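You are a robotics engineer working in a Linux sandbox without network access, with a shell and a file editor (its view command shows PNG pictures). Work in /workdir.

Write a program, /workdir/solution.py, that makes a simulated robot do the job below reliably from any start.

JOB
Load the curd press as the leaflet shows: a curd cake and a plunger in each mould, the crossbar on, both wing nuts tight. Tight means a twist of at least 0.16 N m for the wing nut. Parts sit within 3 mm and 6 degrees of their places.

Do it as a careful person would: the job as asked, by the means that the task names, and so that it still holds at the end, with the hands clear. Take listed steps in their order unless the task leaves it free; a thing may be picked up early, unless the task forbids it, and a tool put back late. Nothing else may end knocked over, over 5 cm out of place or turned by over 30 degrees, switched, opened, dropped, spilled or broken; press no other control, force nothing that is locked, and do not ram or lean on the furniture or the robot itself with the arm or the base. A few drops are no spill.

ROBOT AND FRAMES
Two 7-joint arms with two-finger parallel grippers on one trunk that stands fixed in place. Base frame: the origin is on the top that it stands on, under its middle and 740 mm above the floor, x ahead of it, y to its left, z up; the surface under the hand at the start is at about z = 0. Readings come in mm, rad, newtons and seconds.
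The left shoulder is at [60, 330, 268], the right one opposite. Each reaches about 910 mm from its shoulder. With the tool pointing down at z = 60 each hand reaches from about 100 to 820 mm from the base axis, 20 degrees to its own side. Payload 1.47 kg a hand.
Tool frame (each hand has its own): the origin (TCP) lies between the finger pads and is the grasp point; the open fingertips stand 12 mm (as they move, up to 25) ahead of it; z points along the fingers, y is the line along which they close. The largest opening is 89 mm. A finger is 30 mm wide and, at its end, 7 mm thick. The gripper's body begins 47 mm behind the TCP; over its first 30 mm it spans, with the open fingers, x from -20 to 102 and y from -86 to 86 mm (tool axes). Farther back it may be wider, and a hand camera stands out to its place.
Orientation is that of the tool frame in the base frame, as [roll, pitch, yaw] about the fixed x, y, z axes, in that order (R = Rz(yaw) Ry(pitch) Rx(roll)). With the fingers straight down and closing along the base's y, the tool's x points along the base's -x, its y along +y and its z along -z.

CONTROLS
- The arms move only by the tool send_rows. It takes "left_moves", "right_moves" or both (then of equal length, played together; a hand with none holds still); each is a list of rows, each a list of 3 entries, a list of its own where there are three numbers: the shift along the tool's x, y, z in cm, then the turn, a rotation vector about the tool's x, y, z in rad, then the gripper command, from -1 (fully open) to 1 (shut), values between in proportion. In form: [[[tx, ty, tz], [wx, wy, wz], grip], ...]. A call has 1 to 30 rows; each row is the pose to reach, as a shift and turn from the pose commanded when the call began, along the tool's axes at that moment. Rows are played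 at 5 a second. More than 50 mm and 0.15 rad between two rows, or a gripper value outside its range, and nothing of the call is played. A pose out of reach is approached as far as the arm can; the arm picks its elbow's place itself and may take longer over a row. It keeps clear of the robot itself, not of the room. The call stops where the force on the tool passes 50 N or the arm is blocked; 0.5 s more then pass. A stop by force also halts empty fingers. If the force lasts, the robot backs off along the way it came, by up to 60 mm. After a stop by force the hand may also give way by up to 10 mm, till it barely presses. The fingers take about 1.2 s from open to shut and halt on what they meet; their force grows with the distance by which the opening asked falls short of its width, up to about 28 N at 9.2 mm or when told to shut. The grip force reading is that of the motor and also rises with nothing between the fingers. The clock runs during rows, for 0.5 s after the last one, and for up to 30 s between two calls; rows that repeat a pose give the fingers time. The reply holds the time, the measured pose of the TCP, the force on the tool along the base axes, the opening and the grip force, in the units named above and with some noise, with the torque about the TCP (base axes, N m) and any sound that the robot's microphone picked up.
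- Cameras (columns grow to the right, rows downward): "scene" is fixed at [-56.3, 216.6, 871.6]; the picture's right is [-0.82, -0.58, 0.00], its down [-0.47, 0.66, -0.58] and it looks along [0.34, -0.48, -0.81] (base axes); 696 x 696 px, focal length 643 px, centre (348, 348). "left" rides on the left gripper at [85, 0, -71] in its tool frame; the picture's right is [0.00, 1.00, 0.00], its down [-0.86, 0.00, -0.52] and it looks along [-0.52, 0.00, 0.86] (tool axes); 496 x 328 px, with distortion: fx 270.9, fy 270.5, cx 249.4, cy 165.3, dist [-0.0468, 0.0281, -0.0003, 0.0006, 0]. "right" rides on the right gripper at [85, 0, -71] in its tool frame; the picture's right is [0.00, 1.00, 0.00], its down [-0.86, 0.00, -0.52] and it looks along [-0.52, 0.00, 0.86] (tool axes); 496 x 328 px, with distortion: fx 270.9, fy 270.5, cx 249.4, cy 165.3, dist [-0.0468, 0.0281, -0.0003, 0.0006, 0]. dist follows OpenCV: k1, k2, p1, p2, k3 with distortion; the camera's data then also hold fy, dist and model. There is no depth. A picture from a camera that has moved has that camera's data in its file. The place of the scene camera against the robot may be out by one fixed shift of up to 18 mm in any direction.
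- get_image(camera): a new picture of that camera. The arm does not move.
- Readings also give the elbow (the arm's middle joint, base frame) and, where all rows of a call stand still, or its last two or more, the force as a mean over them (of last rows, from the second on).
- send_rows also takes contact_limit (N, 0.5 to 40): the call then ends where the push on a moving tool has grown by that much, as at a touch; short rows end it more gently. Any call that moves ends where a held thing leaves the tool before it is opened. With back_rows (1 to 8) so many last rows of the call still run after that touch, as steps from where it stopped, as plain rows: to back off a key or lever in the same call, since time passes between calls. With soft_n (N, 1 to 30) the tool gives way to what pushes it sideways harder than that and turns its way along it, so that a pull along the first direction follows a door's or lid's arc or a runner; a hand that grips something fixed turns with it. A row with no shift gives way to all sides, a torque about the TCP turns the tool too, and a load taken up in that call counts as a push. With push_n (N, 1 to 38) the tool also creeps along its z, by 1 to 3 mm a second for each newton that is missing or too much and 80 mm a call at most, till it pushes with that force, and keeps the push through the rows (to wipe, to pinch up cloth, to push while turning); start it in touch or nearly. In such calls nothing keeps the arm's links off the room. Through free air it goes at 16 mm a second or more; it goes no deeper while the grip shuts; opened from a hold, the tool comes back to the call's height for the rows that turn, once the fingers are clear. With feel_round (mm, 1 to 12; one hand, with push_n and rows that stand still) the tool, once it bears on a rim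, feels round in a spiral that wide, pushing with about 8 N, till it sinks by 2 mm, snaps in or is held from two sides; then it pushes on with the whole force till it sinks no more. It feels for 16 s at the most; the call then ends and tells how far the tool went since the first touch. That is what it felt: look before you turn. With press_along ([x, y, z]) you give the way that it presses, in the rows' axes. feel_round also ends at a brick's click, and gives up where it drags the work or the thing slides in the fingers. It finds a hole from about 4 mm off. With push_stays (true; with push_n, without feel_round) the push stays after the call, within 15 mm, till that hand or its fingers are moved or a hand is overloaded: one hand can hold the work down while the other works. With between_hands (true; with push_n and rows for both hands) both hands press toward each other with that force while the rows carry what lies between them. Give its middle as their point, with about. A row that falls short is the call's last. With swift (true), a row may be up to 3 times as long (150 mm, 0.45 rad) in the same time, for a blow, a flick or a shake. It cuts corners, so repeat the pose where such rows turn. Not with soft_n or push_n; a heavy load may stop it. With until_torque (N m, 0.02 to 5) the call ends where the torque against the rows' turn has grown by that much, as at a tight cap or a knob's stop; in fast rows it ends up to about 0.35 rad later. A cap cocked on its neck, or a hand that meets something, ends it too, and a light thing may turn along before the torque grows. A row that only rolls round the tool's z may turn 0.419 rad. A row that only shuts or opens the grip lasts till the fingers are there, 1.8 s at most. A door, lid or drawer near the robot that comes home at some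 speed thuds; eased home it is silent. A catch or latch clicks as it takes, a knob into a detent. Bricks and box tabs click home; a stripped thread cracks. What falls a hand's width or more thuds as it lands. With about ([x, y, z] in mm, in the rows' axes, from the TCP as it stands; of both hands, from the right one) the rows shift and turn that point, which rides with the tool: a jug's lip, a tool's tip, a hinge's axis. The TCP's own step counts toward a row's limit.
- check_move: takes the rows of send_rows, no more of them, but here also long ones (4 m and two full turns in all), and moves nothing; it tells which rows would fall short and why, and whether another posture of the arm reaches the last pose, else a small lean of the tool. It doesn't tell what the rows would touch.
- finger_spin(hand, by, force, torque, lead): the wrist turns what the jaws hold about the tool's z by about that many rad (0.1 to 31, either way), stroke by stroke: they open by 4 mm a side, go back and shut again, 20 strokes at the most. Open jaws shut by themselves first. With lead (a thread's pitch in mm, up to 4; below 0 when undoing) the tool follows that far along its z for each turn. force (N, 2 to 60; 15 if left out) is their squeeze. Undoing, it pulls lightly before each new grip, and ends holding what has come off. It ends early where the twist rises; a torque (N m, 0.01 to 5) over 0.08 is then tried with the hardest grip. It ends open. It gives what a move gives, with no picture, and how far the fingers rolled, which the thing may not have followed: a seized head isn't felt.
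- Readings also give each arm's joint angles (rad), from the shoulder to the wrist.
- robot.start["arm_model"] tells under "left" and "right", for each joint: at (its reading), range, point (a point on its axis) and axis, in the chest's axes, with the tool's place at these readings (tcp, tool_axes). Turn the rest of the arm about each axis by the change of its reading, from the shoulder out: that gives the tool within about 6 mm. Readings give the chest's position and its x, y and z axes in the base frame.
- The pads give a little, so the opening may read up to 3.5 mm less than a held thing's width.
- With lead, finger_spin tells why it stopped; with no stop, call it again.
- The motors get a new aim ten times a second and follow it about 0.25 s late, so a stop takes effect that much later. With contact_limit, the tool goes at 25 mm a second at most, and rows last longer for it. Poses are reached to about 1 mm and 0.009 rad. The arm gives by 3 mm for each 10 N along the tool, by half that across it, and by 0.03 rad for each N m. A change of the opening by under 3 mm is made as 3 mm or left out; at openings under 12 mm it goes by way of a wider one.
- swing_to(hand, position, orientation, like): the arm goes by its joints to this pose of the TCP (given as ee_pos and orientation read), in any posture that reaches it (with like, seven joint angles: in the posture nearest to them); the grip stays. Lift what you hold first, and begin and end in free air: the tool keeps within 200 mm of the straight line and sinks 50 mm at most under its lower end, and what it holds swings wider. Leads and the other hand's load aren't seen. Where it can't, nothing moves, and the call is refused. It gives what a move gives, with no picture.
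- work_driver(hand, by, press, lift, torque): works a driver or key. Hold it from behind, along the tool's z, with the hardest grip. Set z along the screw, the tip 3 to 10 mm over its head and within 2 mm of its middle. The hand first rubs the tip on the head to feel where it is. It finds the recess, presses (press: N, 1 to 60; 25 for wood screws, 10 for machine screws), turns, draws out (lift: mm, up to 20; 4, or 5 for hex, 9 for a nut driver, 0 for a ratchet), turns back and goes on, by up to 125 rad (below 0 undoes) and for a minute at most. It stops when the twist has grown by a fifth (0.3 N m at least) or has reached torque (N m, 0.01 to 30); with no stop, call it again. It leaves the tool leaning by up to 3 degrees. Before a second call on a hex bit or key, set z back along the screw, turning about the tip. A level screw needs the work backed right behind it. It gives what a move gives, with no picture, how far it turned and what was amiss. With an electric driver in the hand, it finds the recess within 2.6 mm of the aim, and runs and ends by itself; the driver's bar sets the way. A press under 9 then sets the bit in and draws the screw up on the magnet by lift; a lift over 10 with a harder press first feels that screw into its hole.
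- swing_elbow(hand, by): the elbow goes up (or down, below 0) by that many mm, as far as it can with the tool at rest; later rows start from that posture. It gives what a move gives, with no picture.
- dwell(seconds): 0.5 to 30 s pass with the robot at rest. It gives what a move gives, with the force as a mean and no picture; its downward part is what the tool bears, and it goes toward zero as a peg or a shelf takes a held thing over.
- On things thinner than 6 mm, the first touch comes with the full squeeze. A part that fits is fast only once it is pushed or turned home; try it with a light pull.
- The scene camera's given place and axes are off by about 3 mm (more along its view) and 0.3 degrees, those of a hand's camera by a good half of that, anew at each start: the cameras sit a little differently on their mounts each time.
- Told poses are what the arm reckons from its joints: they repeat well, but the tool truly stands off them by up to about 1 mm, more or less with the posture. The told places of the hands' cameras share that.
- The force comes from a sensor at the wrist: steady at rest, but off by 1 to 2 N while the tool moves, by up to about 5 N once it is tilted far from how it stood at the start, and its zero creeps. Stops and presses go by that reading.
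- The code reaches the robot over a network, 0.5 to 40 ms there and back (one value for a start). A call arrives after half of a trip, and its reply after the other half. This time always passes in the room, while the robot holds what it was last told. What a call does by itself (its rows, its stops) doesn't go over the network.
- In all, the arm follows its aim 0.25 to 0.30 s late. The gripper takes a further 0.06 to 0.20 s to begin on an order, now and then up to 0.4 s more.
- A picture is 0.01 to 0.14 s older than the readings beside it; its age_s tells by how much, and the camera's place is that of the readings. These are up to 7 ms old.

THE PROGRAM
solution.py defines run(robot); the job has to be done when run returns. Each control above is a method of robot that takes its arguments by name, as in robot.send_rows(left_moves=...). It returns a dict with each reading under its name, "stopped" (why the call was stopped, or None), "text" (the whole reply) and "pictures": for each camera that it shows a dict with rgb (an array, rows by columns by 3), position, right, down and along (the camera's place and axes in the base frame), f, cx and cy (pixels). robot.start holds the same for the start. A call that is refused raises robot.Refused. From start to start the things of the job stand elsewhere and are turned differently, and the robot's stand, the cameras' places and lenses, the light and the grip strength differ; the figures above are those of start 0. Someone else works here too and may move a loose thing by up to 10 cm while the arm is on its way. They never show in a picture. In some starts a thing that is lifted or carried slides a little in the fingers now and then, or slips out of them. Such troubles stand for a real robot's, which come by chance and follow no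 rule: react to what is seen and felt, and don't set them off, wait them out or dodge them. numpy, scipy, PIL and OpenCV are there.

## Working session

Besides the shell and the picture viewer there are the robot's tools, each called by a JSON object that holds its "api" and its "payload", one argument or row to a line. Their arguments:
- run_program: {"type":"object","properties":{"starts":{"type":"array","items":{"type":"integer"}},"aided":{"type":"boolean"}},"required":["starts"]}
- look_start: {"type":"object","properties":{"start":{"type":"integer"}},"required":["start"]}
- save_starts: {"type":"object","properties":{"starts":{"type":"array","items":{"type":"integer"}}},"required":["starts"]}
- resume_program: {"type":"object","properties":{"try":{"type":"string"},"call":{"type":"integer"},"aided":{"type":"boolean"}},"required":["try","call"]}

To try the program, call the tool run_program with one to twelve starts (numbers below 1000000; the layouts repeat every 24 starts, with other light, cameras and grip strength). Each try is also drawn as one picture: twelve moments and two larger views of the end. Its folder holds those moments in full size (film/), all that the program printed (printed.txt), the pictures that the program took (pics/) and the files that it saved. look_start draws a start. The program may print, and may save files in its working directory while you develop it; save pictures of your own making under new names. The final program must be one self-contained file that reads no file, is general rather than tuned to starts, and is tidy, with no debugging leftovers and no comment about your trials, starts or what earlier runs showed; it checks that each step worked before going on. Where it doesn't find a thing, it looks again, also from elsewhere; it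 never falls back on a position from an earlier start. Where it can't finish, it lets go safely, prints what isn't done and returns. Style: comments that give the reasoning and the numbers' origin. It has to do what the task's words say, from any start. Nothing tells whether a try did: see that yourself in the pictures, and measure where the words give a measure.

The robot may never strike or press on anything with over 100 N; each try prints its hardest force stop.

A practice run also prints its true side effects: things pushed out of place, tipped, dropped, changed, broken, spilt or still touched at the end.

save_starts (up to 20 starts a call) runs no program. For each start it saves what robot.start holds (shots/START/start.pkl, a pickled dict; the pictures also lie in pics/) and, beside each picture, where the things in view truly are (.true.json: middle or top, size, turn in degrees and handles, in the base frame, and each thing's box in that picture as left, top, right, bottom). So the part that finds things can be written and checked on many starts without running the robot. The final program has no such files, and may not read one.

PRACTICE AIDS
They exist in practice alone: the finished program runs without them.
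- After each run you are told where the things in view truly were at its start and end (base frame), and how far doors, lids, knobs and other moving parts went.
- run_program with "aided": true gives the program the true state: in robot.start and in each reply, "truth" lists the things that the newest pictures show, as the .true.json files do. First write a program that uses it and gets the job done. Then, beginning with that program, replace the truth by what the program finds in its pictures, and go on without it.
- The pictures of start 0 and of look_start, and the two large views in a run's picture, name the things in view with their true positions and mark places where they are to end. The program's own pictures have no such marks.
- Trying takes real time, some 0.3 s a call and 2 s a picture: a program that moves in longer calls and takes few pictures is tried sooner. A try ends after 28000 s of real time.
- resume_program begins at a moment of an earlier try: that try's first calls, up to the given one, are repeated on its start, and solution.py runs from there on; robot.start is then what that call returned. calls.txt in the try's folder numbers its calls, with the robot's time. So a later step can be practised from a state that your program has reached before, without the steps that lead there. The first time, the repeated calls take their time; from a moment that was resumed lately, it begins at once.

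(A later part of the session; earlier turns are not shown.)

{"api": "run_program", "payload": {
  "starts": [1,7,13],
  "aided": true
}}

```text
start 1: the program ran to its end; ended at 1408 s after 886 calls; force stops 0; side effects: none; picture: runs/029_start1/film.png
truly, at the start (base frame, mm): curd press base middle [225.0, -255.0, 75.0], turned -90.0 degrees; slotted curd mould middle [218.0, -450.0, 41.0], turned 0.0 degrees; curd cake middle [332.0, -84.0, 31.0], turned 167.0 degrees; wooden plunger middle [218.0, -548.0, 36.0], turned 0.0 degrees; slotted curd mould middle [321.0, -429.0, 41.0], turned -97.0 degrees; curd cake middle [295.0, 68.0, 31.0], turned 48.0 degrees; wooden plunger middle [312.0, -548.0, 36.0], turned 0.0 degrees; press crossbar middle [157.0, 17.0, 27.0], turned -89.0 degrees; wing nut middle [221.0, 74.0, 21.0], turned -122.0 degrees; wing nut middle [218.0, -13.0, 21.0], turned -89.0 degrees; curd press leaflet middle [516.0, -255.0, 133.0], turned -92.0 degrees; cream dairy board middle [233.0, 19.0, 9.0], turned -179.0 degrees; red painted board middle [265.0, -500.0, 5.0], turned 0.0 degrees
truly, at the end (base frame, mm): curd press base middle [225.0, -253.0, 75.0], turned -90.0 degrees; slotted curd mould middle [225.0, -295.0, 57.0], turned 27.0 degrees; curd cake middle [225.0, -213.0, 47.0], turned -179.0 degrees; wooden plunger middle [225.0, -211.0, 94.0], turned 69.0 degrees; slotted curd mould middle [225.0, -211.0, 57.0], turned -52.0 degrees; curd cake middle [226.0, -293.0, 47.0], turned 38.0 degrees; wooden plunger middle [225.0, -294.0, 94.0], turned 90.0 degrees; press crossbar middle [225.0, -253.0, 129.0], turned -90.0 degrees; wing nut middle [225.0, -153.0, 148.0], turned -140.0 degrees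; wing nut middle [225.0, -353.0, 148.0], turned -148.0 degrees; red painted board middle [265.0, -500.0, 5.0], turned 0.0 degrees
truly, parts that move: noodle machine crank turns from 0 (shut) to 360 (open) degrees: 0 at the start, 0 to 0 on the way, 0 at the end
cake: the cake slipped out
cake: the fingers did not close on the cake
nut: send_rows was refused (row 1 steps farther than a row can; nothing moved)
nut: send_rows was refused (row 1 steps farther than a row can; nothing moved)
nut: send_rows was refused (row 1 steps farther than a row can; nothing moved)
nut: send_rows was refused (row 1 steps farther than a row can; nothing moved)
nut: send_rows was refused (row 1 steps farther than a row can; nothing moved)
nut: send_rows was refused (row 1 steps farther than a row can; nothing moved)
Not done: nut.
clock 1407.9 real 1749

start 7: the program ran to its end; ended at 733 s after 464 calls; force stops 0; side effects: none; picture: runs/029_start7/film.png
truly, at the start (base frame, mm): curd press base middle [187.0, 164.0, 75.0], turned 23.0 degrees; slotted curd mould middle [218.0, -50.0, 41.0], turned 0.0 degrees; curd cake middle [352.0, 336.0, 27.0], turned 56.0 degrees; wooden plunger middle [213.0, -158.0, 36.0], turned -54.0 degrees; slotted curd mould middle [312.0, -50.0, 41.0], turned 0.0 degrees; curd cake middle [274.0, 464.0, 31.0], turned 155.0 degrees; wooden plunger middle [312.0, -148.0, 36.0], turned 0.0 degrees; press crossbar middle [158.0, 421.0, 27.0], turned -89.0 degrees; wing nut middle [217.0, 500.0, 21.0], turned -89.0 degrees; wing nut middle [218.0, 390.0, 21.0], turned -89.0 degrees; noodle machine crank middle [324.0, 944.0, 187.0], turned to 0.0 degrees (shut 0.0, open 360.0); noodle tray middle [310.0, 1000.0, 113.0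], turned 0.0 degrees; cream dairy board middle [234.0, 422.0, 9.0], turned -179.0 degrees; red painted board middle [265.0, -100.0, 5.0], turned 0.0 degrees
truly, at the end (base frame, mm): curd press base middle [188.0, 165.0, 75.0], turned 23.0 degrees; slotted curd mould middle [228.0, 181.0, 57.0], turned 8.0 degrees; curd cake middle [230.0, 181.0, 47.0], turned 79.0 degrees; wooden plunger middle [229.0, 182.0, 94.0], turned -75.0 degrees; slotted curd mould middle [147.0, 147.0, 57.0], turned -23.0 degrees; curd cake middle [147.0, 146.0, 47.0], turned 86.0 degrees; wooden plunger middle [148.0, 147.0, 94.0], turned -37.0 degrees; press crossbar middle [188.0, 164.0, 129.0], turned -157.0 degrees; wing nut middle [280.0, 204.0, 148.0], turned -172.0 degrees; wing nut middle [96.0, 125.0, 148.0], turned -156.0 degrees; noodle machine crank middle [324.0, 944.0, 187.0], turned to 0.0 degrees (shut 0.0, open 360.0)
truly, parts that move: noodle machine crank turns from 0 (shut) to 360 (open) degrees: 0 at the start, 0 to 0 on the way, 0 at the end
The press is loaded and both wing nuts are tight.
clock 733.2 real 971

start 13: the program ran to its end; ended at 634 s after 426 calls; force stops 0; side effects: none; picture: runs/029_start13/film.png
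truly, at the start (base frame, mm): curd press base middle [229.0, -209.0, 75.0], turned 173.0 degrees; slotted curd mould middle [214.0, -457.0, 41.0], turned 7.0 degrees; curd cake middle [373.0, 61.0, 21.0], turned -75.0 degrees; wooden plunger middle [226.0, -555.0, 36.0], turned 7.0 degrees; slotted curd mould middle [308.0, -446.0, 41.0], turned 7.0 degrees; curd cake middle [275.0, 38.0, 31.0], turned -175.0 degrees; wooden plunger middle [319.0, -543.0, 36.0], turned 7.0 degrees; press crossbar middle [142.0, 22.0, 27.0], turned -85.0 degrees; wing nut middle [200.0, 74.0, 21.0], turned 83.0 degrees; wing nut middle [205.0, -4.0, 21.0], turned -85.0 degrees; curd press leaflet middle [525.0, -281.0, 133.0], turned -83.0 degrees; cream dairy board middle [218.0, 29.0, 9.0], turned -175.0 degrees; red painted board middle [267.0, -501.0, 5.0], turned 7.0 degrees
truly, at the end (base frame, mm): curd press base middle [229.0, -209.0, 75.0], turned 173.0 degrees; slotted curd mould middle [186.0, -203.0, 57.0], turned 59.0 degrees; curd cake middle [272.0, -215.0, 89.0], turned -99.0 degrees; wooden plunger middle [226.0, -555.0, 36.0], turned 7.0 degrees; slotted curd mould middle [273.0, -215.0, 57.0], turned 43.0 degrees; wooden plunger middle [319.0, -543.0, 36.0], turned 7.0 degrees; press crossbar middle [142.0, 22.0, 27.0], turned -85.0 degrees; wing nut middle [200.0, 74.0, 21.0], turned 83.0 degrees; wing nut middle [205.0, -4.0, 21.0], turned -85.0 degrees; noodle machine crank middle [324.0, 544.0, 187.0], turned to 0.0 degrees (shut 0.0, open 360.0); noodle tray middle [310.0, 600.0, 113.0], turned 0.0 degrees; red painted board middle [267.0, -501.0, 5.0], turned 7.0 degrees
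truly, parts that move: noodle machine crank turns from 0 (shut) to 360 (open) degrees: 0 at the start, 0 to 0 on the way, 0 at the end
mould: the mould is not where it was
cake: the cake does not sit in its place
cake: the cake does not sit in its place
cake: no cake is in reach
cake: no cake is in reach
cake: no cake is in reach
cake: no cake is in reach
Not done: cake, cake, plunger, plunger, bar, nut, nut.
clock 634.1 real 686
```

```bash
cd /workdir; wc -l src/*.py w/*.py; cat src/a_head.py src/b_arm.py src/c_things.py
```

```text
    76 src/a_head.py
   143 src/b_arm.py
   178 src/c_things.py
   143 src/d_sight.py
   111 src/e_search.py
   226 src/f_motion.py
   424 src/g_job.py
     4 w/build.py
     9 w/caps.py
    18 w/colst.py
    23 w/det.py
    72 w/dev.py
    48 w/devrun.py
    64 w/dims.py
    35 w/k.py
    21 w/kin0.py
    12 w/lg.py
  1301 w/lib.py
   196 w/old_motion.py
    36 w/ov.py
    24 w/ov2.py
    27 w/ov3.py
    12 w/pic.py
    23 w/rec.py
    41 w/rect.py
    18 w/sheet.py
    17 w/sq.py
     9 w/swl.py
    15 w/t1.py
     7 w/t2.py
    14 w/t3.py
    34 w/vis.py
  3381 total
"""Load the curd press: moulds, curd cakes, plungers, crossbar, wing nuts.

Lengths are in mm and angles in rad, in the base frame unless a name says otherwise.
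"""
import collections
import contextlib
import functools
import itertools

import cv2
import numpy as np
from scipy import ndimage
from scipy.spatial.transform import Rotation

UP = np.array([0.0, 0.0, 1.0])


def unit(v):
    return v / np.maximum(np.linalg.norm(v, axis=-1, keepdims=True), 1e-9)


def wrap(angle, period=2 * np.pi):
    return (angle + period / 2) % period - period / 2


def turn(rotvec):
    return Rotation.from_rotvec(rotvec).as_matrix()


def turn_about(axis, angle):
    """Rotation matrices about x (0), y (1) or z (2), one for each angle."""
    angle = np.asarray(angle, float)
    i, j = (axis + 1) % 3, (axis + 2) % 3
    rot = np.zeros(angle.shape + (3, 3))
    rot[..., axis, axis] = 1
    rot[..., i, i] = rot[..., j, j] = np.cos(angle)
    rot[..., j, i] = np.sin(angle)
    rot[..., i, j] = -np.sin(angle)
    return rot


def frame(pos=(0, 0, 0), rot=None):
    pose = np.eye(4)
    pose[:3, 3] = pos
    if rot is not None:
        pose[:3, :3] = rot
    return pose


def inverse(pose):
    return frame(-pose[:3, :3].T @ pose[:3, 3], pose[:3, :3].T)


def carry(pose, points):
    return np.asarray(points) @ pose[:3, :3].T + pose[:3, 3]


def raised(pose, by):
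    return frame(by * UP) @ pose


def standing(pos, yaw=0.0):
    return frame(pos, turn_about(2, yaw))


def pointing_down(pos, yaw):
    """A tool pose with the fingers down and the tool's x (the camera's side) at the bearing yaw."""
    return frame(pos, turn_about(2, yaw) @ np.diag([1.0, -1.0, -1.0]))


def yaw_of(pose):
    return np.arctan2(pose[1, 0], pose[0, 0])


def tilt_of(pose):
    return np.arccos(min(1.0, abs(pose[2, 2])))


# ---------------------------------------------------------------- the arms' geometry

# robot.start["arm_model"] with all joints at zero, measured from the shoulder: the arm then stands
# upright, joints 1, 3, 5, 7 turn about z and the others about y. The left arm is the right one's mirror image.
PIVOTS = np.array([[0, 0, 0], [0, 0, 0], [0, 0, 293], [52.5, 0, 293],
                   [-25, 0, 635.5], [-25, 0, 635.5], [-101, 0, 732.5]])
TOOL_AT_ZERO = frame((-101, 0, 882.3), np.diag([-1.0, -1.0, 1.0]))

# The right arm's outline as capsules (link, end, end, radius), measured in pictures of the arm.
LINK_CAPSULES = [
    (0, (0, 0, -260), (0, 0, -113), 48), (1, (0, 0, -113), (0, 0, 0), 48), (1, (0, -8, 0), (0, 60, 0), 52),
    (2, (0, 82, -12), (0, 82, 105), 50), (2, (0, 80, 105), (0, 0, 110), 46), (2, (0, 0, 110), (0, 0, 200), 46),
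    (3, (0, 0, 200), (52, 20, 293), 46), (3, (52, 25, 293), (52, -50, 293), 46),
    (4, (52, -70, 293), (-25, -70, 375), 44), (4, (-25, -70, 385), (-25, 0, 385), 42),
    (4, (-25, 0, 385), (-25, 0, 510), 42), (5, (-25, 0, 510), (-25, -60, 625), 40),
    (6, (-25, -55, 635), (-25, 15, 635), 42), (6, (-101, 0, 620), (-101, 0, 715), 44)]
# The same for the hand, in tool axes: body, the box on its back, camera, knuckles and open fingers.
HAND_CAPSULES = [
    ((3, -20, -125), (3, 20, -125), 38), ((4, -25, -78), (4, 25, -78), 34), ((-42, 0, -108), (-42, 0, -90), 20),
    ((55, 0, -110), (93, 0, -82), 20), ((0, 70, -62), (0, 46, -2), 18), ((0, -70, -62), (0, -46, -2), 18)]
# The camera mast between the arms: foot, pole and head.
MAST_CAPSULES = [((0, 0, 20), (0, 0, 50), 42), ((3, 0, 120), (-170, 0, 750), 24), ((-110, 0, 810), (-170, 0, 810), 70)]


def balls(a, b, radius):
    """A capsule as a row of spheres (x, y, z, radius)."""
    count = int(np.ceil(np.linalg.norm(np.subtract(b, a)) / (0.9 * radius))) + 1
    return np.c_[np.linspace(a, b, count), np.full(count, radius)]


def gap_between(a, b):
    """The least gap between two sets of spheres, for each of the postures along the first axis."""
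    pa, pb = a[..., :3], b[..., :3]
    square = (pa ** 2).sum(-1)[..., :, None] + (pb ** 2).sum(-1)[..., None, :] - 2 * pa @ np.swapaxes(pb, -1, -2)
    return (np.sqrt(np.maximum(square, 0)) - a[..., :, None, 3] - b[..., None, :, 3]).min((-1, -2))


MAST = np.vstack([balls(*capsule) for capsule in MAST_CAPSULES])


class Arm:
    """Forward and inverse kinematics of one arm, and the room that it takes up."""

    def __init__(self, side, start):
        model = start["arm_model"][side]
        self.sense = np.array([-1 if side == "left" and i % 2 == 0 else 1 for i in range(7)])
        self.roll = np.eye(7)[6] * self.sense      # the joint motion that rolls the tool about its z
        self.shoulder = np.add(start["chest position"], model["point"][0])
        self.low, self.high = np.transpose(model["range"])
        rows = [(link, ball * (1, self.sense[0], 1, 1)) for link, *shape in LINK_CAPSULES for ball in balls(*shape)]
        rows += [(7, np.r_[carry(TOOL_AT_ZERO, ball[:3]), ball[3]]) for shape in HAND_CAPSULES for ball in balls(*shape)]
        self.link = np.array([link for link, _ in rows])
        self.shape = np.array([ball for _, ball in rows])

    def links(self, q):
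        """Rotation and shift of links 0 to 7 for postures q (n by 7)."""
        q = np.atleast_2d(q) * self.sense
        rots = [np.tile(np.eye(3), (len(q), 1, 1))]
        shifts = [np.tile(self.shoulder, (len(q), 1))]
        for i, pivot in enumerate(PIVOTS):
            rots.append(rots[-1] @ turn_about(1 if i % 2 else 2, q[:, i]))
            shifts.append(shifts[-1] + (rots[-2] - rots[-1]) @ pivot)
        return np.stack(rots, 1), np.stack(shifts, 1)

    def tool(self, q):
        rots, shifts = self.links(q)
        poses = np.tile(np.eye(4), (len(rots), 1, 1))
        poses[:, :3, :3], poses[:, :3, 3] = rots[:, 7], shifts[:, 7]
        return poses @ TOOL_AT_ZERO

    def spheres(self, q):
        rots, shifts = self.links(q)
        centres = np.einsum("nsij,sj->nsi", rots[:, self.link], self.shape[:, :3]) + shifts[:, self.link]
        return np.concatenate([centres, np.broadcast_to(self.shape[:, 3:], centres.shape[:2] + (1,))], -1)

    def own_gap(self, spheres):
        """The gap from the hand and wrist to the arm's own column and upper arm, and from the arm to the mast."""
        link = self.link
        return np.minimum.reduce([gap_between(spheres[:, link >= 6], spheres[:, link <= 2]),
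                                  gap_between(spheres[:, link == 4], spheres[:, link == 0]),
                                  gap_between(spheres[:, link == 7], spheres[:, link == 3]),
                                  gap_between(spheres[:, link >= 3], MAST)])

    def stop_gap(self, q):
        return np.minimum(q - self.low, self.high - q).min(-1)

    def postures(self, pose, step=0.06):
        """All postures that put the tool at pose, with joint 7 tried in steps.

        Joint 7 fixes the wrist's centre, its distance from the shoulder fixes the elbow's bend, and the
        elbow must swivel to where the forearm is square to the axis of joint 6.
        """
        q7 = np.arange(self.low[6], self.high[6], step)
        rot6 = pose[:3, :3] @ TOOL_AT_ZERO[:3, :3].T @ turn_about(2, -q7)
        reach = pose[:3, 3] + rot6 @ (PIVOTS[5] - TOOL_AT_ZERO[:3, 3]) - self.shoulder
        upper, fore = PIVOTS[3], PIVOTS[4] - PIVOTS[3]
        bend = ((reach ** 2).sum(1) - upper @ upper - fore @ fore) / (2 * np.linalg.norm(upper) * np.linalg.norm(fore))
        q4 = np.arctan2(upper[0], upper[2]) - np.arctan2(fore[0], fore[2]) + np.arccos(np.clip(bend, -1, 1))
        rot4 = turn_about(1, q4)
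        line = unit(upper + rot4 @ fore)
        normal = np.cross([0, 1, 0], line)
        way, axis6 = unit(reach), rot6[:, :, 1]
        along = (way * axis6).sum(1)
        aside = axis6 - along[:, None] * way
        swivel = -(rot4[:, :, 2] * line).sum(1) * along / (
            (rot4[:, :, 2] * normal).sum(1) * np.linalg.norm(aside, axis=1) + 1e-12)
        valid = (abs(bend) < 1) & (abs(swivel) < 1)
        cos = np.clip(swivel, -1, 1)[:, None]
        found = []
        for side, flip in itertools.product((1, -1), (1, -1)):
            out = cos * unit(aside) + side * np.sqrt(1 - cos ** 2) * np.cross(way, unit(aside))
            rot3 = np.stack([way, out, np.cross(way, out)], 2) @ np.stack([line, normal, np.cross(line, normal)], 1)
            wrist = np.swapaxes(rot3 @ rot4, 1, 2) @ rot6
            found.append(np.c_[np.arctan2(flip * rot3[:, 1, 2], flip * rot3[:, 0, 2]),
                               flip * np.arccos(np.clip(rot3[:, 2, 2], -1, 1)),
                               np.arctan2(flip * rot3[:, 2, 1], -flip * rot3[:, 2, 0]), q4,
                               np.arctan2(-wrist[:, 0, 1], wrist[:, 1, 1]),
                               np.arctan2(-wrist[:, 2, 0], wrist[:, 2, 2]), q7][valid] * self.sense)
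        q = np.vstack(found)
        return q[self.stop_gap(q) > 0]

    def follow(self, q, poses):
        """Postures (poses by n by 7) that lead from each of q through the poses with the least joint motion,
        and whether each got there."""
        q, path, arrived = np.array(q, float, ndmin=2), [], True
        axes = np.array([[0, i % 2, 1 - i % 2] for i in range(7)]) * self.sense[:, None]
        for pose in poses:
            for _ in range(4):
                rots, shifts = self.links(q)
                tip = rots[:, 7] @ TOOL_AT_ZERO[:3, 3] + shifts[:, 7]
                spin = np.einsum("nkij,kj->nki", rots[:, :7], axes)
                pivot = np.einsum("nkij,kj->nki", rots[:, :7], PIVOTS) + shifts[:, :7]
                # 300 mm, a link's length, makes shifts and turns comparable.
                jac = np.concatenate([np.cross(spin, tip[:, None] - pivot) / 300, spin], 2)
                left = pose[:3, :3] @ np.swapaxes(rots[:, 7] @ TOOL_AT_ZERO[:3, :3], 1, 2)
                error = np.c_[(pose[:3, 3] - tip) / 300, Rotation.from_matrix(left).as_rotvec()]
                move = jac @ np.linalg.solve(np.swapaxes(jac, 1, 2) @ jac + 1e-4 * np.eye(6), error[..., None])
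                q = q + np.clip(move[..., 0], -0.3, 0.3)
            arrived = arrived & (abs(error).max(1) < 0.003)
            path.append(q)
        return np.array(path), arrived


# ---------------------------------------------------------------- the things and the hand as shapes

class Solid:
    """A block, rod or tube that stands upright in pose, for gaps and lines of sight."""

    def __init__(self, pose, half_x, half_y, bottom, top, is_round=False, bore=0):
        self.back = inverse(pose @ frame((0, 0, (bottom + top) / 2)))
        self.half, self.is_round, self.bore = np.array([half_x, half_y, (top - bottom) / 2]), is_round, bore

    def distance(self, points):
        local = carry(self.back, points)
        out = abs(local) - self.half
        if self.is_round:
            radius = np.hypot(local[..., 0], local[..., 1])
            wall = np.maximum(radius - self.half[0], self.bore - radius if self.bore else -np.inf)
            out = np.stack([wall, out[..., 2]], -1)
        return np.linalg.norm(np.maximum(out, 0), axis=-1) + np.minimum(out.max(-1), 0)

    def hides(self, points, eye):
        """Whether it lies between each point and the eye. It is shrunk so that it just clears its own edges,
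        and a ray that only cuts a corner doesn't count, as rims are rounded by up to 3 mm."""
        shrink = 0.15 - np.minimum(self.distance(points), 0)[:, None]
        half, start = self.half - shrink, carry(self.back, points)
        ray = carry(self.back, eye) - start + 1e-9
        cuts = (np.stack([-half, half]) - start) / ray
        enter, leave = np.maximum(cuts.min(0).max(1), 0), np.minimum(cuts.max(0).min(1), 1)
        if self.is_round:
            square = (ray[:, :2] ** 2).sum(1)
            nearest = -(start * ray)[:, :2].sum(1) / square
            miss = ((start + nearest[:, None] * ray)[:, :2] ** 2).sum(1)
            chord = np.sqrt(np.maximum(half[:, 0] ** 2 - miss, 0) / square)
            enter, leave = np.maximum(enter, nearest - chord), np.minimum(leave, nearest + chord)
            widest = miss + square * np.maximum((enter - nearest) ** 2, (leave - nearest) ** 2)
            leave = np.where(widest < (self.bore + 0.15) ** 2, 0, leave)
        return (leave - enter) * np.linalg.norm(ray, axis=1) > 3.1


def block(half_x, half_y, bottom, top, x=0):
    return x, (half_x, half_y, bottom, top)


def rod(radius, bottom, top, x=0, bore=0):
    return x, (radius, radius, bottom, top, True, bore)


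def ring(radius, z, x=0, weight=1.0, bevel=0):
    """An edge is a function that gives its corners as seen from the eye, and a weight for how sharp it is.

    A rounded rim (bevel is its radius, below 0 for a lower rim) shows where it turns away from the eye.
    """
    out = turn_about(2, np.linspace(0, 2 * np.pi, 73))[:, :, 0]

    def corners(eye):
        core = (x, 0, z - bevel) + (radius - abs(bevel)) * out
        view = eye - core
        return core + unit(abs(bevel * view[:, 2:]) * out + bevel * abs((view * out).sum(1, keepdims=True)) * UP) * abs(bevel)
    return corners, weight


def path(corners, weight=1.0):
    return (lambda eye: np.array(corners, float)), weight


def oblong(half_x, half_y, z, weight=1.0):
    return path([(half_x * i, half_y * j, z) for i, j in ((1, 1), (-1, 1), (-1, -1), (1, -1), (1, 1))], weight)


def flanks(low, high, x=0, weight=1.0):
    """The two lines where a rod or cone, given by (radius, z) at its ends, turns away from the eye."""
    def corners(eye, side):
        slope = (high[0] - low[0]) / (high[1] - low[1])
        reach = (low[0] + slope * (eye[2] - low[1])) / (np.hypot(eye[0] - x, eye[1]) + 1e-9)
        angle = np.arctan2(eye[1], eye[0] - x) + side * np.arccos(np.clip(reach, -1, 1))
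        return np.array([(x + r * np.cos(angle), r * np.sin(angle), z) for r, z in (low, high)])
    return [(functools.partial(corners, side=side), weight) for side in (1, -1)]


TRAY_TOP, SEAT_X, POST_X, POST_TOP = 26, 43, 100, 150
HEIGHT = {"press": TRAY_TOP, "leaflet": 0, "mould": 62, "cake": 42, "plunger": 52, "bar": 18, "nut": 21}
WING = np.array([(9.5, 0, 2.8), (15.8, 0, 5), (20.9, 0, 13), (19.6, 0, 20.8), (13, 0, 20.8), (7.6, 0, 11.6)])

# Each thing in its own frame (the middle of its foot, z up), as measured in the hand cameras' pictures.
SOLIDS = {
    "press": [block(125, 60, 0, 22), block(86, 51, 22, TRAY_TOP), rod(4, 22, POST_TOP, POST_X), rod(4, 22, POST_TOP, -POST_X)],
    "mould": [rod(30, 0, 62, bore=27)],
    "cake": [rod(25, 0, 42)],
    "plunger": [rod(26, 0, 9.6), rod(11.4, 9.6, 52)],
    "bar": [block(120, 16, 0, 18)],
    "nut": [rod(9.5, 0, 11), block(4, 1.6, 8, 21, 17), block(4, 1.6, 8, 21, -17)],
    "leaflet": [block(153, 210, -120, 0)]}
EDGES = {
    "press": [oblong(124.6, 59.5, 21.7), oblong(124.4, 59.3, 1.8, 0.3), oblong(83.6, 49.6, 30.2),
              *[edge for end in (1, -1) for edge in (ring(31.9, 29, end * SEAT_X, 0.4), ring(3, 149.7, end * POST_X, 2),
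                                                     *flanks((3.85, 28), (3.85, 149), end * POST_X))]],
    "mould": [ring(29.9, 61.7), ring(26.75, 61.7), ring(30, 0, weight=0.3), *flanks((29.7, 0), (29.7, 62), weight=0.6)],
    "cake": [ring(24.9, 41.6, bevel=3), ring(24.9, 0.6, weight=0.6, bevel=-3), *flanks((25, 3), (25, 39))],
    "plunger": [ring(26.1, 10, bevel=1), ring(25.7, 0, weight=0.5, bevel=-1), ring(11.5, 51.6, bevel=1.5), ring(11.4, 9.5),
                *flanks((11.4, 10), (11.4, 50))],
    "bar": [oblong(119.9, 15.9, 18), oblong(119.8, 15.75, 0.2), ring(4.5, 18, POST_X, 3), ring(4.5, 18, -POST_X, 3)],
    "nut": [ring(4, 11.1, weight=2), ring(8, 11.1), ring(9.5, 0), *flanks((9.3, 0), (7.8, 11), weight=0.5),
            *[path(WING * (end, 1, 1) + (0, face, 0), 0.5) for end in (1, -1) for face in (1.6, -1.6)]],
    "leaflet": [oblong(153, 210, 0)]}


class Thing:
    def __init__(self, kind, pose):
        self.kind, self.pose = kind, pose
        self.squash = np.ones(3)      # a soft thing's size along its axes, as shares of its size at rest

    def point(self, share):
        """The point on its axis at that share of its height."""
        return carry(self.pose, (0, 0, share * HEIGHT[self.kind]))

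    def solids(self):
        return [Solid(self.pose @ frame((x, 0, 0)), *shape) for x, shape in SOLIDS[self.kind]]

    def outline(self, eye, spacing):
        """Points along its edges, as far as it doesn't hide them itself: places and directions (own frame), weights."""
        own_eye, found = carry(inverse(self.pose), eye) / self.squash, []
        for corners, weight in EDGES[self.kind]:
            corners = corners(own_eye)
            steps = np.diff(corners, axis=0)
            ends = np.cumsum(np.linalg.norm(steps, axis=1))
            count = max(int(ends[-1] / spacing), 2 * min(len(steps), 6))
            along = (np.arange(count) + 0.5) * ends[-1] / count
            piece = np.searchsorted(ends, along)
            ways = unit(steps[piece])
            found.append(np.c_[corners[piece + 1] - (ends[piece] - along)[:, None] * ways, ways, np.full(count, weight)])
        found = np.vstack(found)
        found = found[~hidden(found[:, :3], own_eye, Thing(self.kind, np.eye(4)).solids())]
        return found * np.r_[self.squash, self.squash, 1]


def hidden(points, eye, solids):
    return np.any([np.zeros(len(points), bool)] + [solid.hides(points, eye) for solid in solids], 0)


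def solids_of(things):
    return [solid for thing in things for solid in thing.solids()]


def fingertip(opening):
    """How far the fingertips stand ahead of the TCP: they swing on 50 mm links, from 12 (open) to 25."""
    return np.sqrt(50 ** 2 - ((opening - 22) / 2) ** 2) - 25


def skin(xs, ys, zs):
    """Points on a box's faces, 8 mm apart at most."""
    axes = [np.linspace(a, b, int((b - a) / 8) + 2) for a, b in (xs, ys, zs)]
    points = np.stack(np.meshgrid(*axes), -1).reshape(-1, 3)
    return points[((points == points.min(0)) | (points == points.max(0))).any(1)]


def finger_parts(opening):
    """The fingers' tips, shanks and links in tool axes, as measured in pictures of the hand."""
    half, tip = opening / 2, fingertip(opening)
    knuckle = np.array([0, np.interp(opening, (0, 56, 89), (46, 70, 79)), np.interp(opening, (0, 56, 89), (-40, -52, -66))])
    parts = [skin((-15, 15), (half, half + 7), (tip - 10, tip)), skin((-15, 15), (half, half + 12), (tip - 45, tip - 10)),
             np.vstack([skin((-10, 10), (-7, 7), (-7, 7)) + centre for centre in np.linspace([0, half + 8, tip - 44], knuckle, 4)])]
    return parts + [part * (1, -1, 1) for part in parts]


# The rest of the hand: palm, body, the box on its back, the camera and its bracket.
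HAND_SKIN = np.vstack([skin((-22, 31), (-51, 51), (-55, -47)), skin((-31, 36), (-50, 50), (-100, -80)),
                       skin((-57, -32), (-16, 16), (-100, -80)), np.linspace((38, 0, -113), (80, 0, -87), 8),
                       skin((-13, 13), (-12, 12), (-13, 13)) @ turn([0, -0.54, 0]).T + (92, 0, -81)])


def least_gap(points, poses, obstacles):
    """The least gap between points that ride through the poses and the obstacles."""
    points = np.concatenate([carry(pose, points) for pose in poses])
    return min([solid.distance(points).min() for solid in obstacles], default=np.inf)


def hand_gap(poses, opening, obstacles):
    return least_gap(np.vstack([HAND_SKIN, *finger_parts(opening)]), poses, obstacles)
```

```bash
cd /workdir; cat src/f_motion.py
```

```text
# ---------------------------------------------------------------- moving an arm

WIDE_OPEN = 89.6      # the opening that the command -1 stands for; it is linear down to 0 at +1
OWN_GAP = 20          # the robot halts a row at about this gap in the sphere model
CRUISE_FLOOR = 170    # between places, hands and loads stay above the press's posts (150 high)
UNSEEN_TOP = 270      # where it hasn't looked, the program takes the room as filled up to the leaflet's height
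YAWS = np.radians(np.arange(0, 360, 30))
CAMERA_PLACE = (85, 0, -71)


class Trouble(Exception):
    """A step did not work out; it may be tried again."""


def between(start, goal, stride):
    """Poses on the straight way to goal, at most stride mm and 0.1 rad apart."""
    step = inverse(start) @ goal
    rotvec = Rotation.from_matrix(step[:3, :3]).as_rotvec()
    count = int(max(np.linalg.norm(step[:3, 3]) / stride, np.linalg.norm(rotvec) / 0.1)) + 1
    return [start @ frame(step[:3, 3] * k / count, turn(rotvec * k / count)) for k in range(1, count + 1)]


def apart(a, b):
    """How far two poses differ in mm, with a turn counted at 100 mm from its axis."""
    step = inverse(a) @ b
    return max(np.linalg.norm(step[:3, 3]), 100 * Rotation.from_matrix(step[:3, :3]).magnitude())


def effort(a, b):
    """The joint motion between postures; the last joint's counts less, as it only rolls the hand."""
    return np.linalg.norm((a - b) * [1, 1, 1, 1, 1, 1, 0.5], axis=-1)


class Hand:
    """One arm with its gripper and camera. Both hands share the readings and the list of tall obstacles."""

    def __init__(self, robot, side, readings, tall):
        self.robot, self.side, self.readings, self.tall = robot, side, readings, tall
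        self.arm, self.other = Arm(side, robot.start), None
        self.aim, self.opening = self.pose, WIDE_OPEN      # as last commanded
        self.load = np.zeros((0, 4))                       # spheres round what it holds, in tool axes
        self.mount, self.calibrated, self.parked = np.zeros(6), False, False
        self.random = np.random.default_rng(0)

    def call(self, control, **arguments):
        try:
            reply = getattr(self.robot, control)(**arguments)
        except self.robot.Refused as refusal:
            raise Trouble(f"{control} was refused ({refusal})")
        self.readings.update(reply)
        return reply

    def reading(self, name):
        return np.array(self.readings[f"{self.side}_{name}"], float)

    @property
    def pose(self):
        return frame(self.reading("ee_pos"), Rotation.from_euler("xyz", self.reading("orientation")).as_matrix())

    @property
    def joints(self):
        return self.reading("joint angles")

    @property
    def width(self):
        return float(self.reading("gripper_width"))

    @property
    def spheres(self):
        return self.arm.spheres(self.joints)[0]

    def look(self):
        """A picture, once the arm has come to rest: pictures are up to 0.14 s older than the readings."""
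        self.call("dwell", seconds=0.5)
        data = self.call("get_image", camera=self.side)["pictures"][self.side]
        in_view = np.vstack([self.spheres[self.arm.link < 7], self.other.spheres, MAST])
        return Picture(data, self.mount, self.pose, self.width, in_view)

    # ---- rows

    def play(self, poses, **options):
        """Send the poses as rows, and return why the call stopped, if it did."""
        grip = float(np.clip(1 - 2 * self.opening / WIDE_OPEN, -1, 1))
        steps = [inverse(self.aim) @ pose for pose in poses]
        rows = [[(step[:3, 3] / 10).tolist(), Rotation.from_matrix(step[:3, :3]).as_rotvec().tolist(), grip] for step in steps]
        stopped = self.call("send_rows", **{self.side + "_moves": rows}, **options)["stopped"] or ""
        if "row's line" in stopped:      # after a touch the command stays on its line, as far as the tool got
            self.aim = min(between(self.aim, poses[-1], 0.2), key=lambda pose: np.linalg.norm((pose - self.pose)[:3, 3]))
        else:
            self.aim = self.pose if stopped or apart(self.pose, poses[-1]) > 2.5 else poses[-1]
        return stopped

    def line(self, goal, stride=20, **options):
        """Go straight toward goal, by stride mm a row, and return how far short of it the tool ended.

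        The robot also stops where it believes the load lost. With a lightly held cake that is often a false
        alarm, and the next picture tells; so the move goes on.
        """
        for _ in range(8):
            poses = between(self.aim, goal, stride)
            stopped = self.play(poses[:30], **options)
            if "left the tool" not in stopped and (stopped or apart(self.aim, goal) < 1e-3 or apart(self.aim, poses[0]) < 1):
                break
        return apart(self.aim, goal)

    def go(self, goal, stride=20):
        """A straight move through free air, which has to arrive."""
        if self.line(goal, stride) > 2.5:
            raise Trouble(f"the {self.side} hand did not get through to {goal[:3, 3].round()}")

    def rise(self, height):
        """Straight up to that height, or as far as the arm gets."""
        if self.aim[2, 3] < height:
            self.line(raised(self.aim, min(30, height - self.aim[2, 3])), 6)
            self.line(raised(self.aim, height - self.aim[2, 3]))

    def grip(self, opening):
        self.opening = min(opening, WIDE_OPEN)
        if self.play([self.aim]):
            self.play([self.aim])

    # ---- swings

    def slack(self, q, cruising=True):
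        """By how many mm the postures q beat the wanted gaps; below 0 they don't.

        Unless cruising, the hand and its load are left to the finer check against the things' solids.
        """
        arm = self.arm
        spheres, tools = arm.spheres(q), arm.tool(q)
        held = np.tile(self.load, (len(tools), 1, 1))
        held[..., :3] = np.einsum("nij,sj->nsi", tools[:, :3, :3], self.load[:, :3]) + tools[:, None, :3, 3]
        outer = np.concatenate([spheres[:, arm.link == 7], held], 1)
        swept = spheres[:, (arm.link >= 3) & (arm.link < 7)]
        gaps = [arm.own_gap(spheres) - OWN_GAP, 500 * (arm.stop_gap(q) - 0.04),
                gap_between(spheres[:, arm.link >= 3], self.other.spheres) - OWN_GAP,
                (spheres[..., 2] - spheres[..., 3])[:, (arm.link == 3) | (arm.link == 4)].min(1) - UNSEEN_TOP - 25]
        if cruising:
            swept = np.concatenate([swept, outer], 1)
            gaps += [gap_between(outer, part) - OWN_GAP for part in (spheres[:, arm.link <= 2], self.other.spheres, MAST)]
        gaps.append((swept[..., 2] - swept[..., 3]).min(1) - CRUISE_FLOOR + (0 if cruising else 30))
        gaps += [(solid.distance(swept[..., :3]) - swept[..., 3]).min(1) - 25 for solid in self.tall]
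        return np.minimum.reduce(gaps)

    def hop_is_clear(self, a, b, least):
        q = np.linspace(a, b, int(abs(b - a).max() / 0.06) + 2)
        return self.slack(q[len(q) // 2][None])[0] >= least and self.slack(q).min() >= least

    def route(self, goal):
        """Postures that lead to goal by straight hops in joint space: two trees that grow toward each other."""
        start = self.joints
        least = min(0, self.slack(np.array([start, goal])).min()) - 2
        if self.hop_is_clear(start, goal, least):
            return [goal]
        trees = [[[start]], [[goal]]]
        for attempt in range(1500):
            grown, other = trees[attempt % 2], trees[1 - attempt % 2]
            aim = start + self.random.random(7) * (goal - start) + self.random.normal(0, 0.25 + attempt / 1000, 7)
            aim = np.clip(aim, self.arm.low + 0.1, self.arm.high - 0.1)
            branch = min(grown, key=lambda path: np.linalg.norm(path[-1] - aim))
            aim = branch[-1] + (aim - branch[-1]) * min(1, 1.0 / np.linalg.norm(aim - branch[-1]))
            if not self.hop_is_clear(branch[-1], aim, least):
                continue
            grown.append(branch + [aim])
            partner = min(other, key=lambda path: np.linalg.norm(path[-1] - aim))
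            if self.hop_is_clear(aim, partner[-1], least):
                path = (grown[-1] + partner[::-1])[::-1 if attempt % 2 else 1]
                short, at = [], 0
                while at < len(path) - 1:
                    at = next(i for i in range(len(path) - 1, at, -1) if i == at + 1 or self.hop_is_clear(path[at], path[i], least))
                    short.append(path[at])
                return short
        raise Trouble(f"no clear way for the {self.side} arm")

    def swing(self, goal):
        """Take the arm to the posture goal, in hops short enough for swing_to to go straight."""
        self.parked = False
        for corner in self.route(goal):
            start = self.joints
            for q in np.linspace(start, corner, int(abs(corner - start).max() / 1.2) + 2)[1:]:
                pose = self.arm.tool(q)[0]
                stopped = self.call("swing_to", hand=self.side, position=pose[:3, 3].tolist(), like=q.tolist(),
                                    orientation=Rotation.from_matrix(pose[:3, :3]).as_euler("xyz").tolist())["stopped"]
                self.aim = self.pose if stopped else pose
                if stopped:
                    raise Trouble(f"the {self.side} arm was {stopped}")

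    def ways(self, poses):
        """The postures at poses[0] from which rows get through all of poses, with a cost for tight ones."""
        arm = self.arm
        q = arm.postures(poses[-1], 0.12)
        if len(q):
            q = q[self.slack(q, len(poses) == 1) >= 0]
        if not len(q):
            return q, np.zeros(0)
        path, arrived = arm.follow(q, poses[::-1])
        slack = np.minimum.reduce([self.slack(postures, False) for postures in path] + [self.slack(path[-1])])
        room = np.min([arm.own_gap(arm.spheres(postures)) for postures in path[[0, -1]]], 0) - OWN_GAP
        cost = np.maximum(0, 25 - room) / 8 + 8 * np.maximum(0, 0.3 - arm.stop_gap(path).min(0))
        return path[-1][arrived & (slack >= 0)], cost[arrived & (slack >= 0)]

    def choices(self, columns):
        """For columns of poses, each with a cost of its own: all their ways as postures, costs and column numbers."""
        found = [(np.zeros((0, 7)), np.zeros(0), np.zeros(0, int))]
        for number, (poses, own_cost) in enumerate(columns):
            q, cost = self.ways(poses)
            found.append((q, cost + own_cost, np.full(len(q), number)))
        return [np.concatenate(part) for part in zip(*found)]

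    def reach(self, columns):
        """Swing to the top of the column that is the easiest to get through, and return that column's poses."""
        q, cost, number = self.choices(columns)
        if not len(q):
            raise Trouble(f"the {self.side} arm has no room there")
        best = (cost + effort(q, self.joints)).argmin()
        self.swing(q[best])
        return columns[number[best]][0]

    def park(self):
        """Out to its own side and high up, where the arm hides nothing and is in nobody's way."""
        if not self.parked:
            place = self.arm.shoulder + (110, np.copysign(310, self.arm.shoulder[1]), 150)
            self.reach([([pointing_down(place, yaw)], 0) for yaw in YAWS[::3]])
            self.parked = True
```

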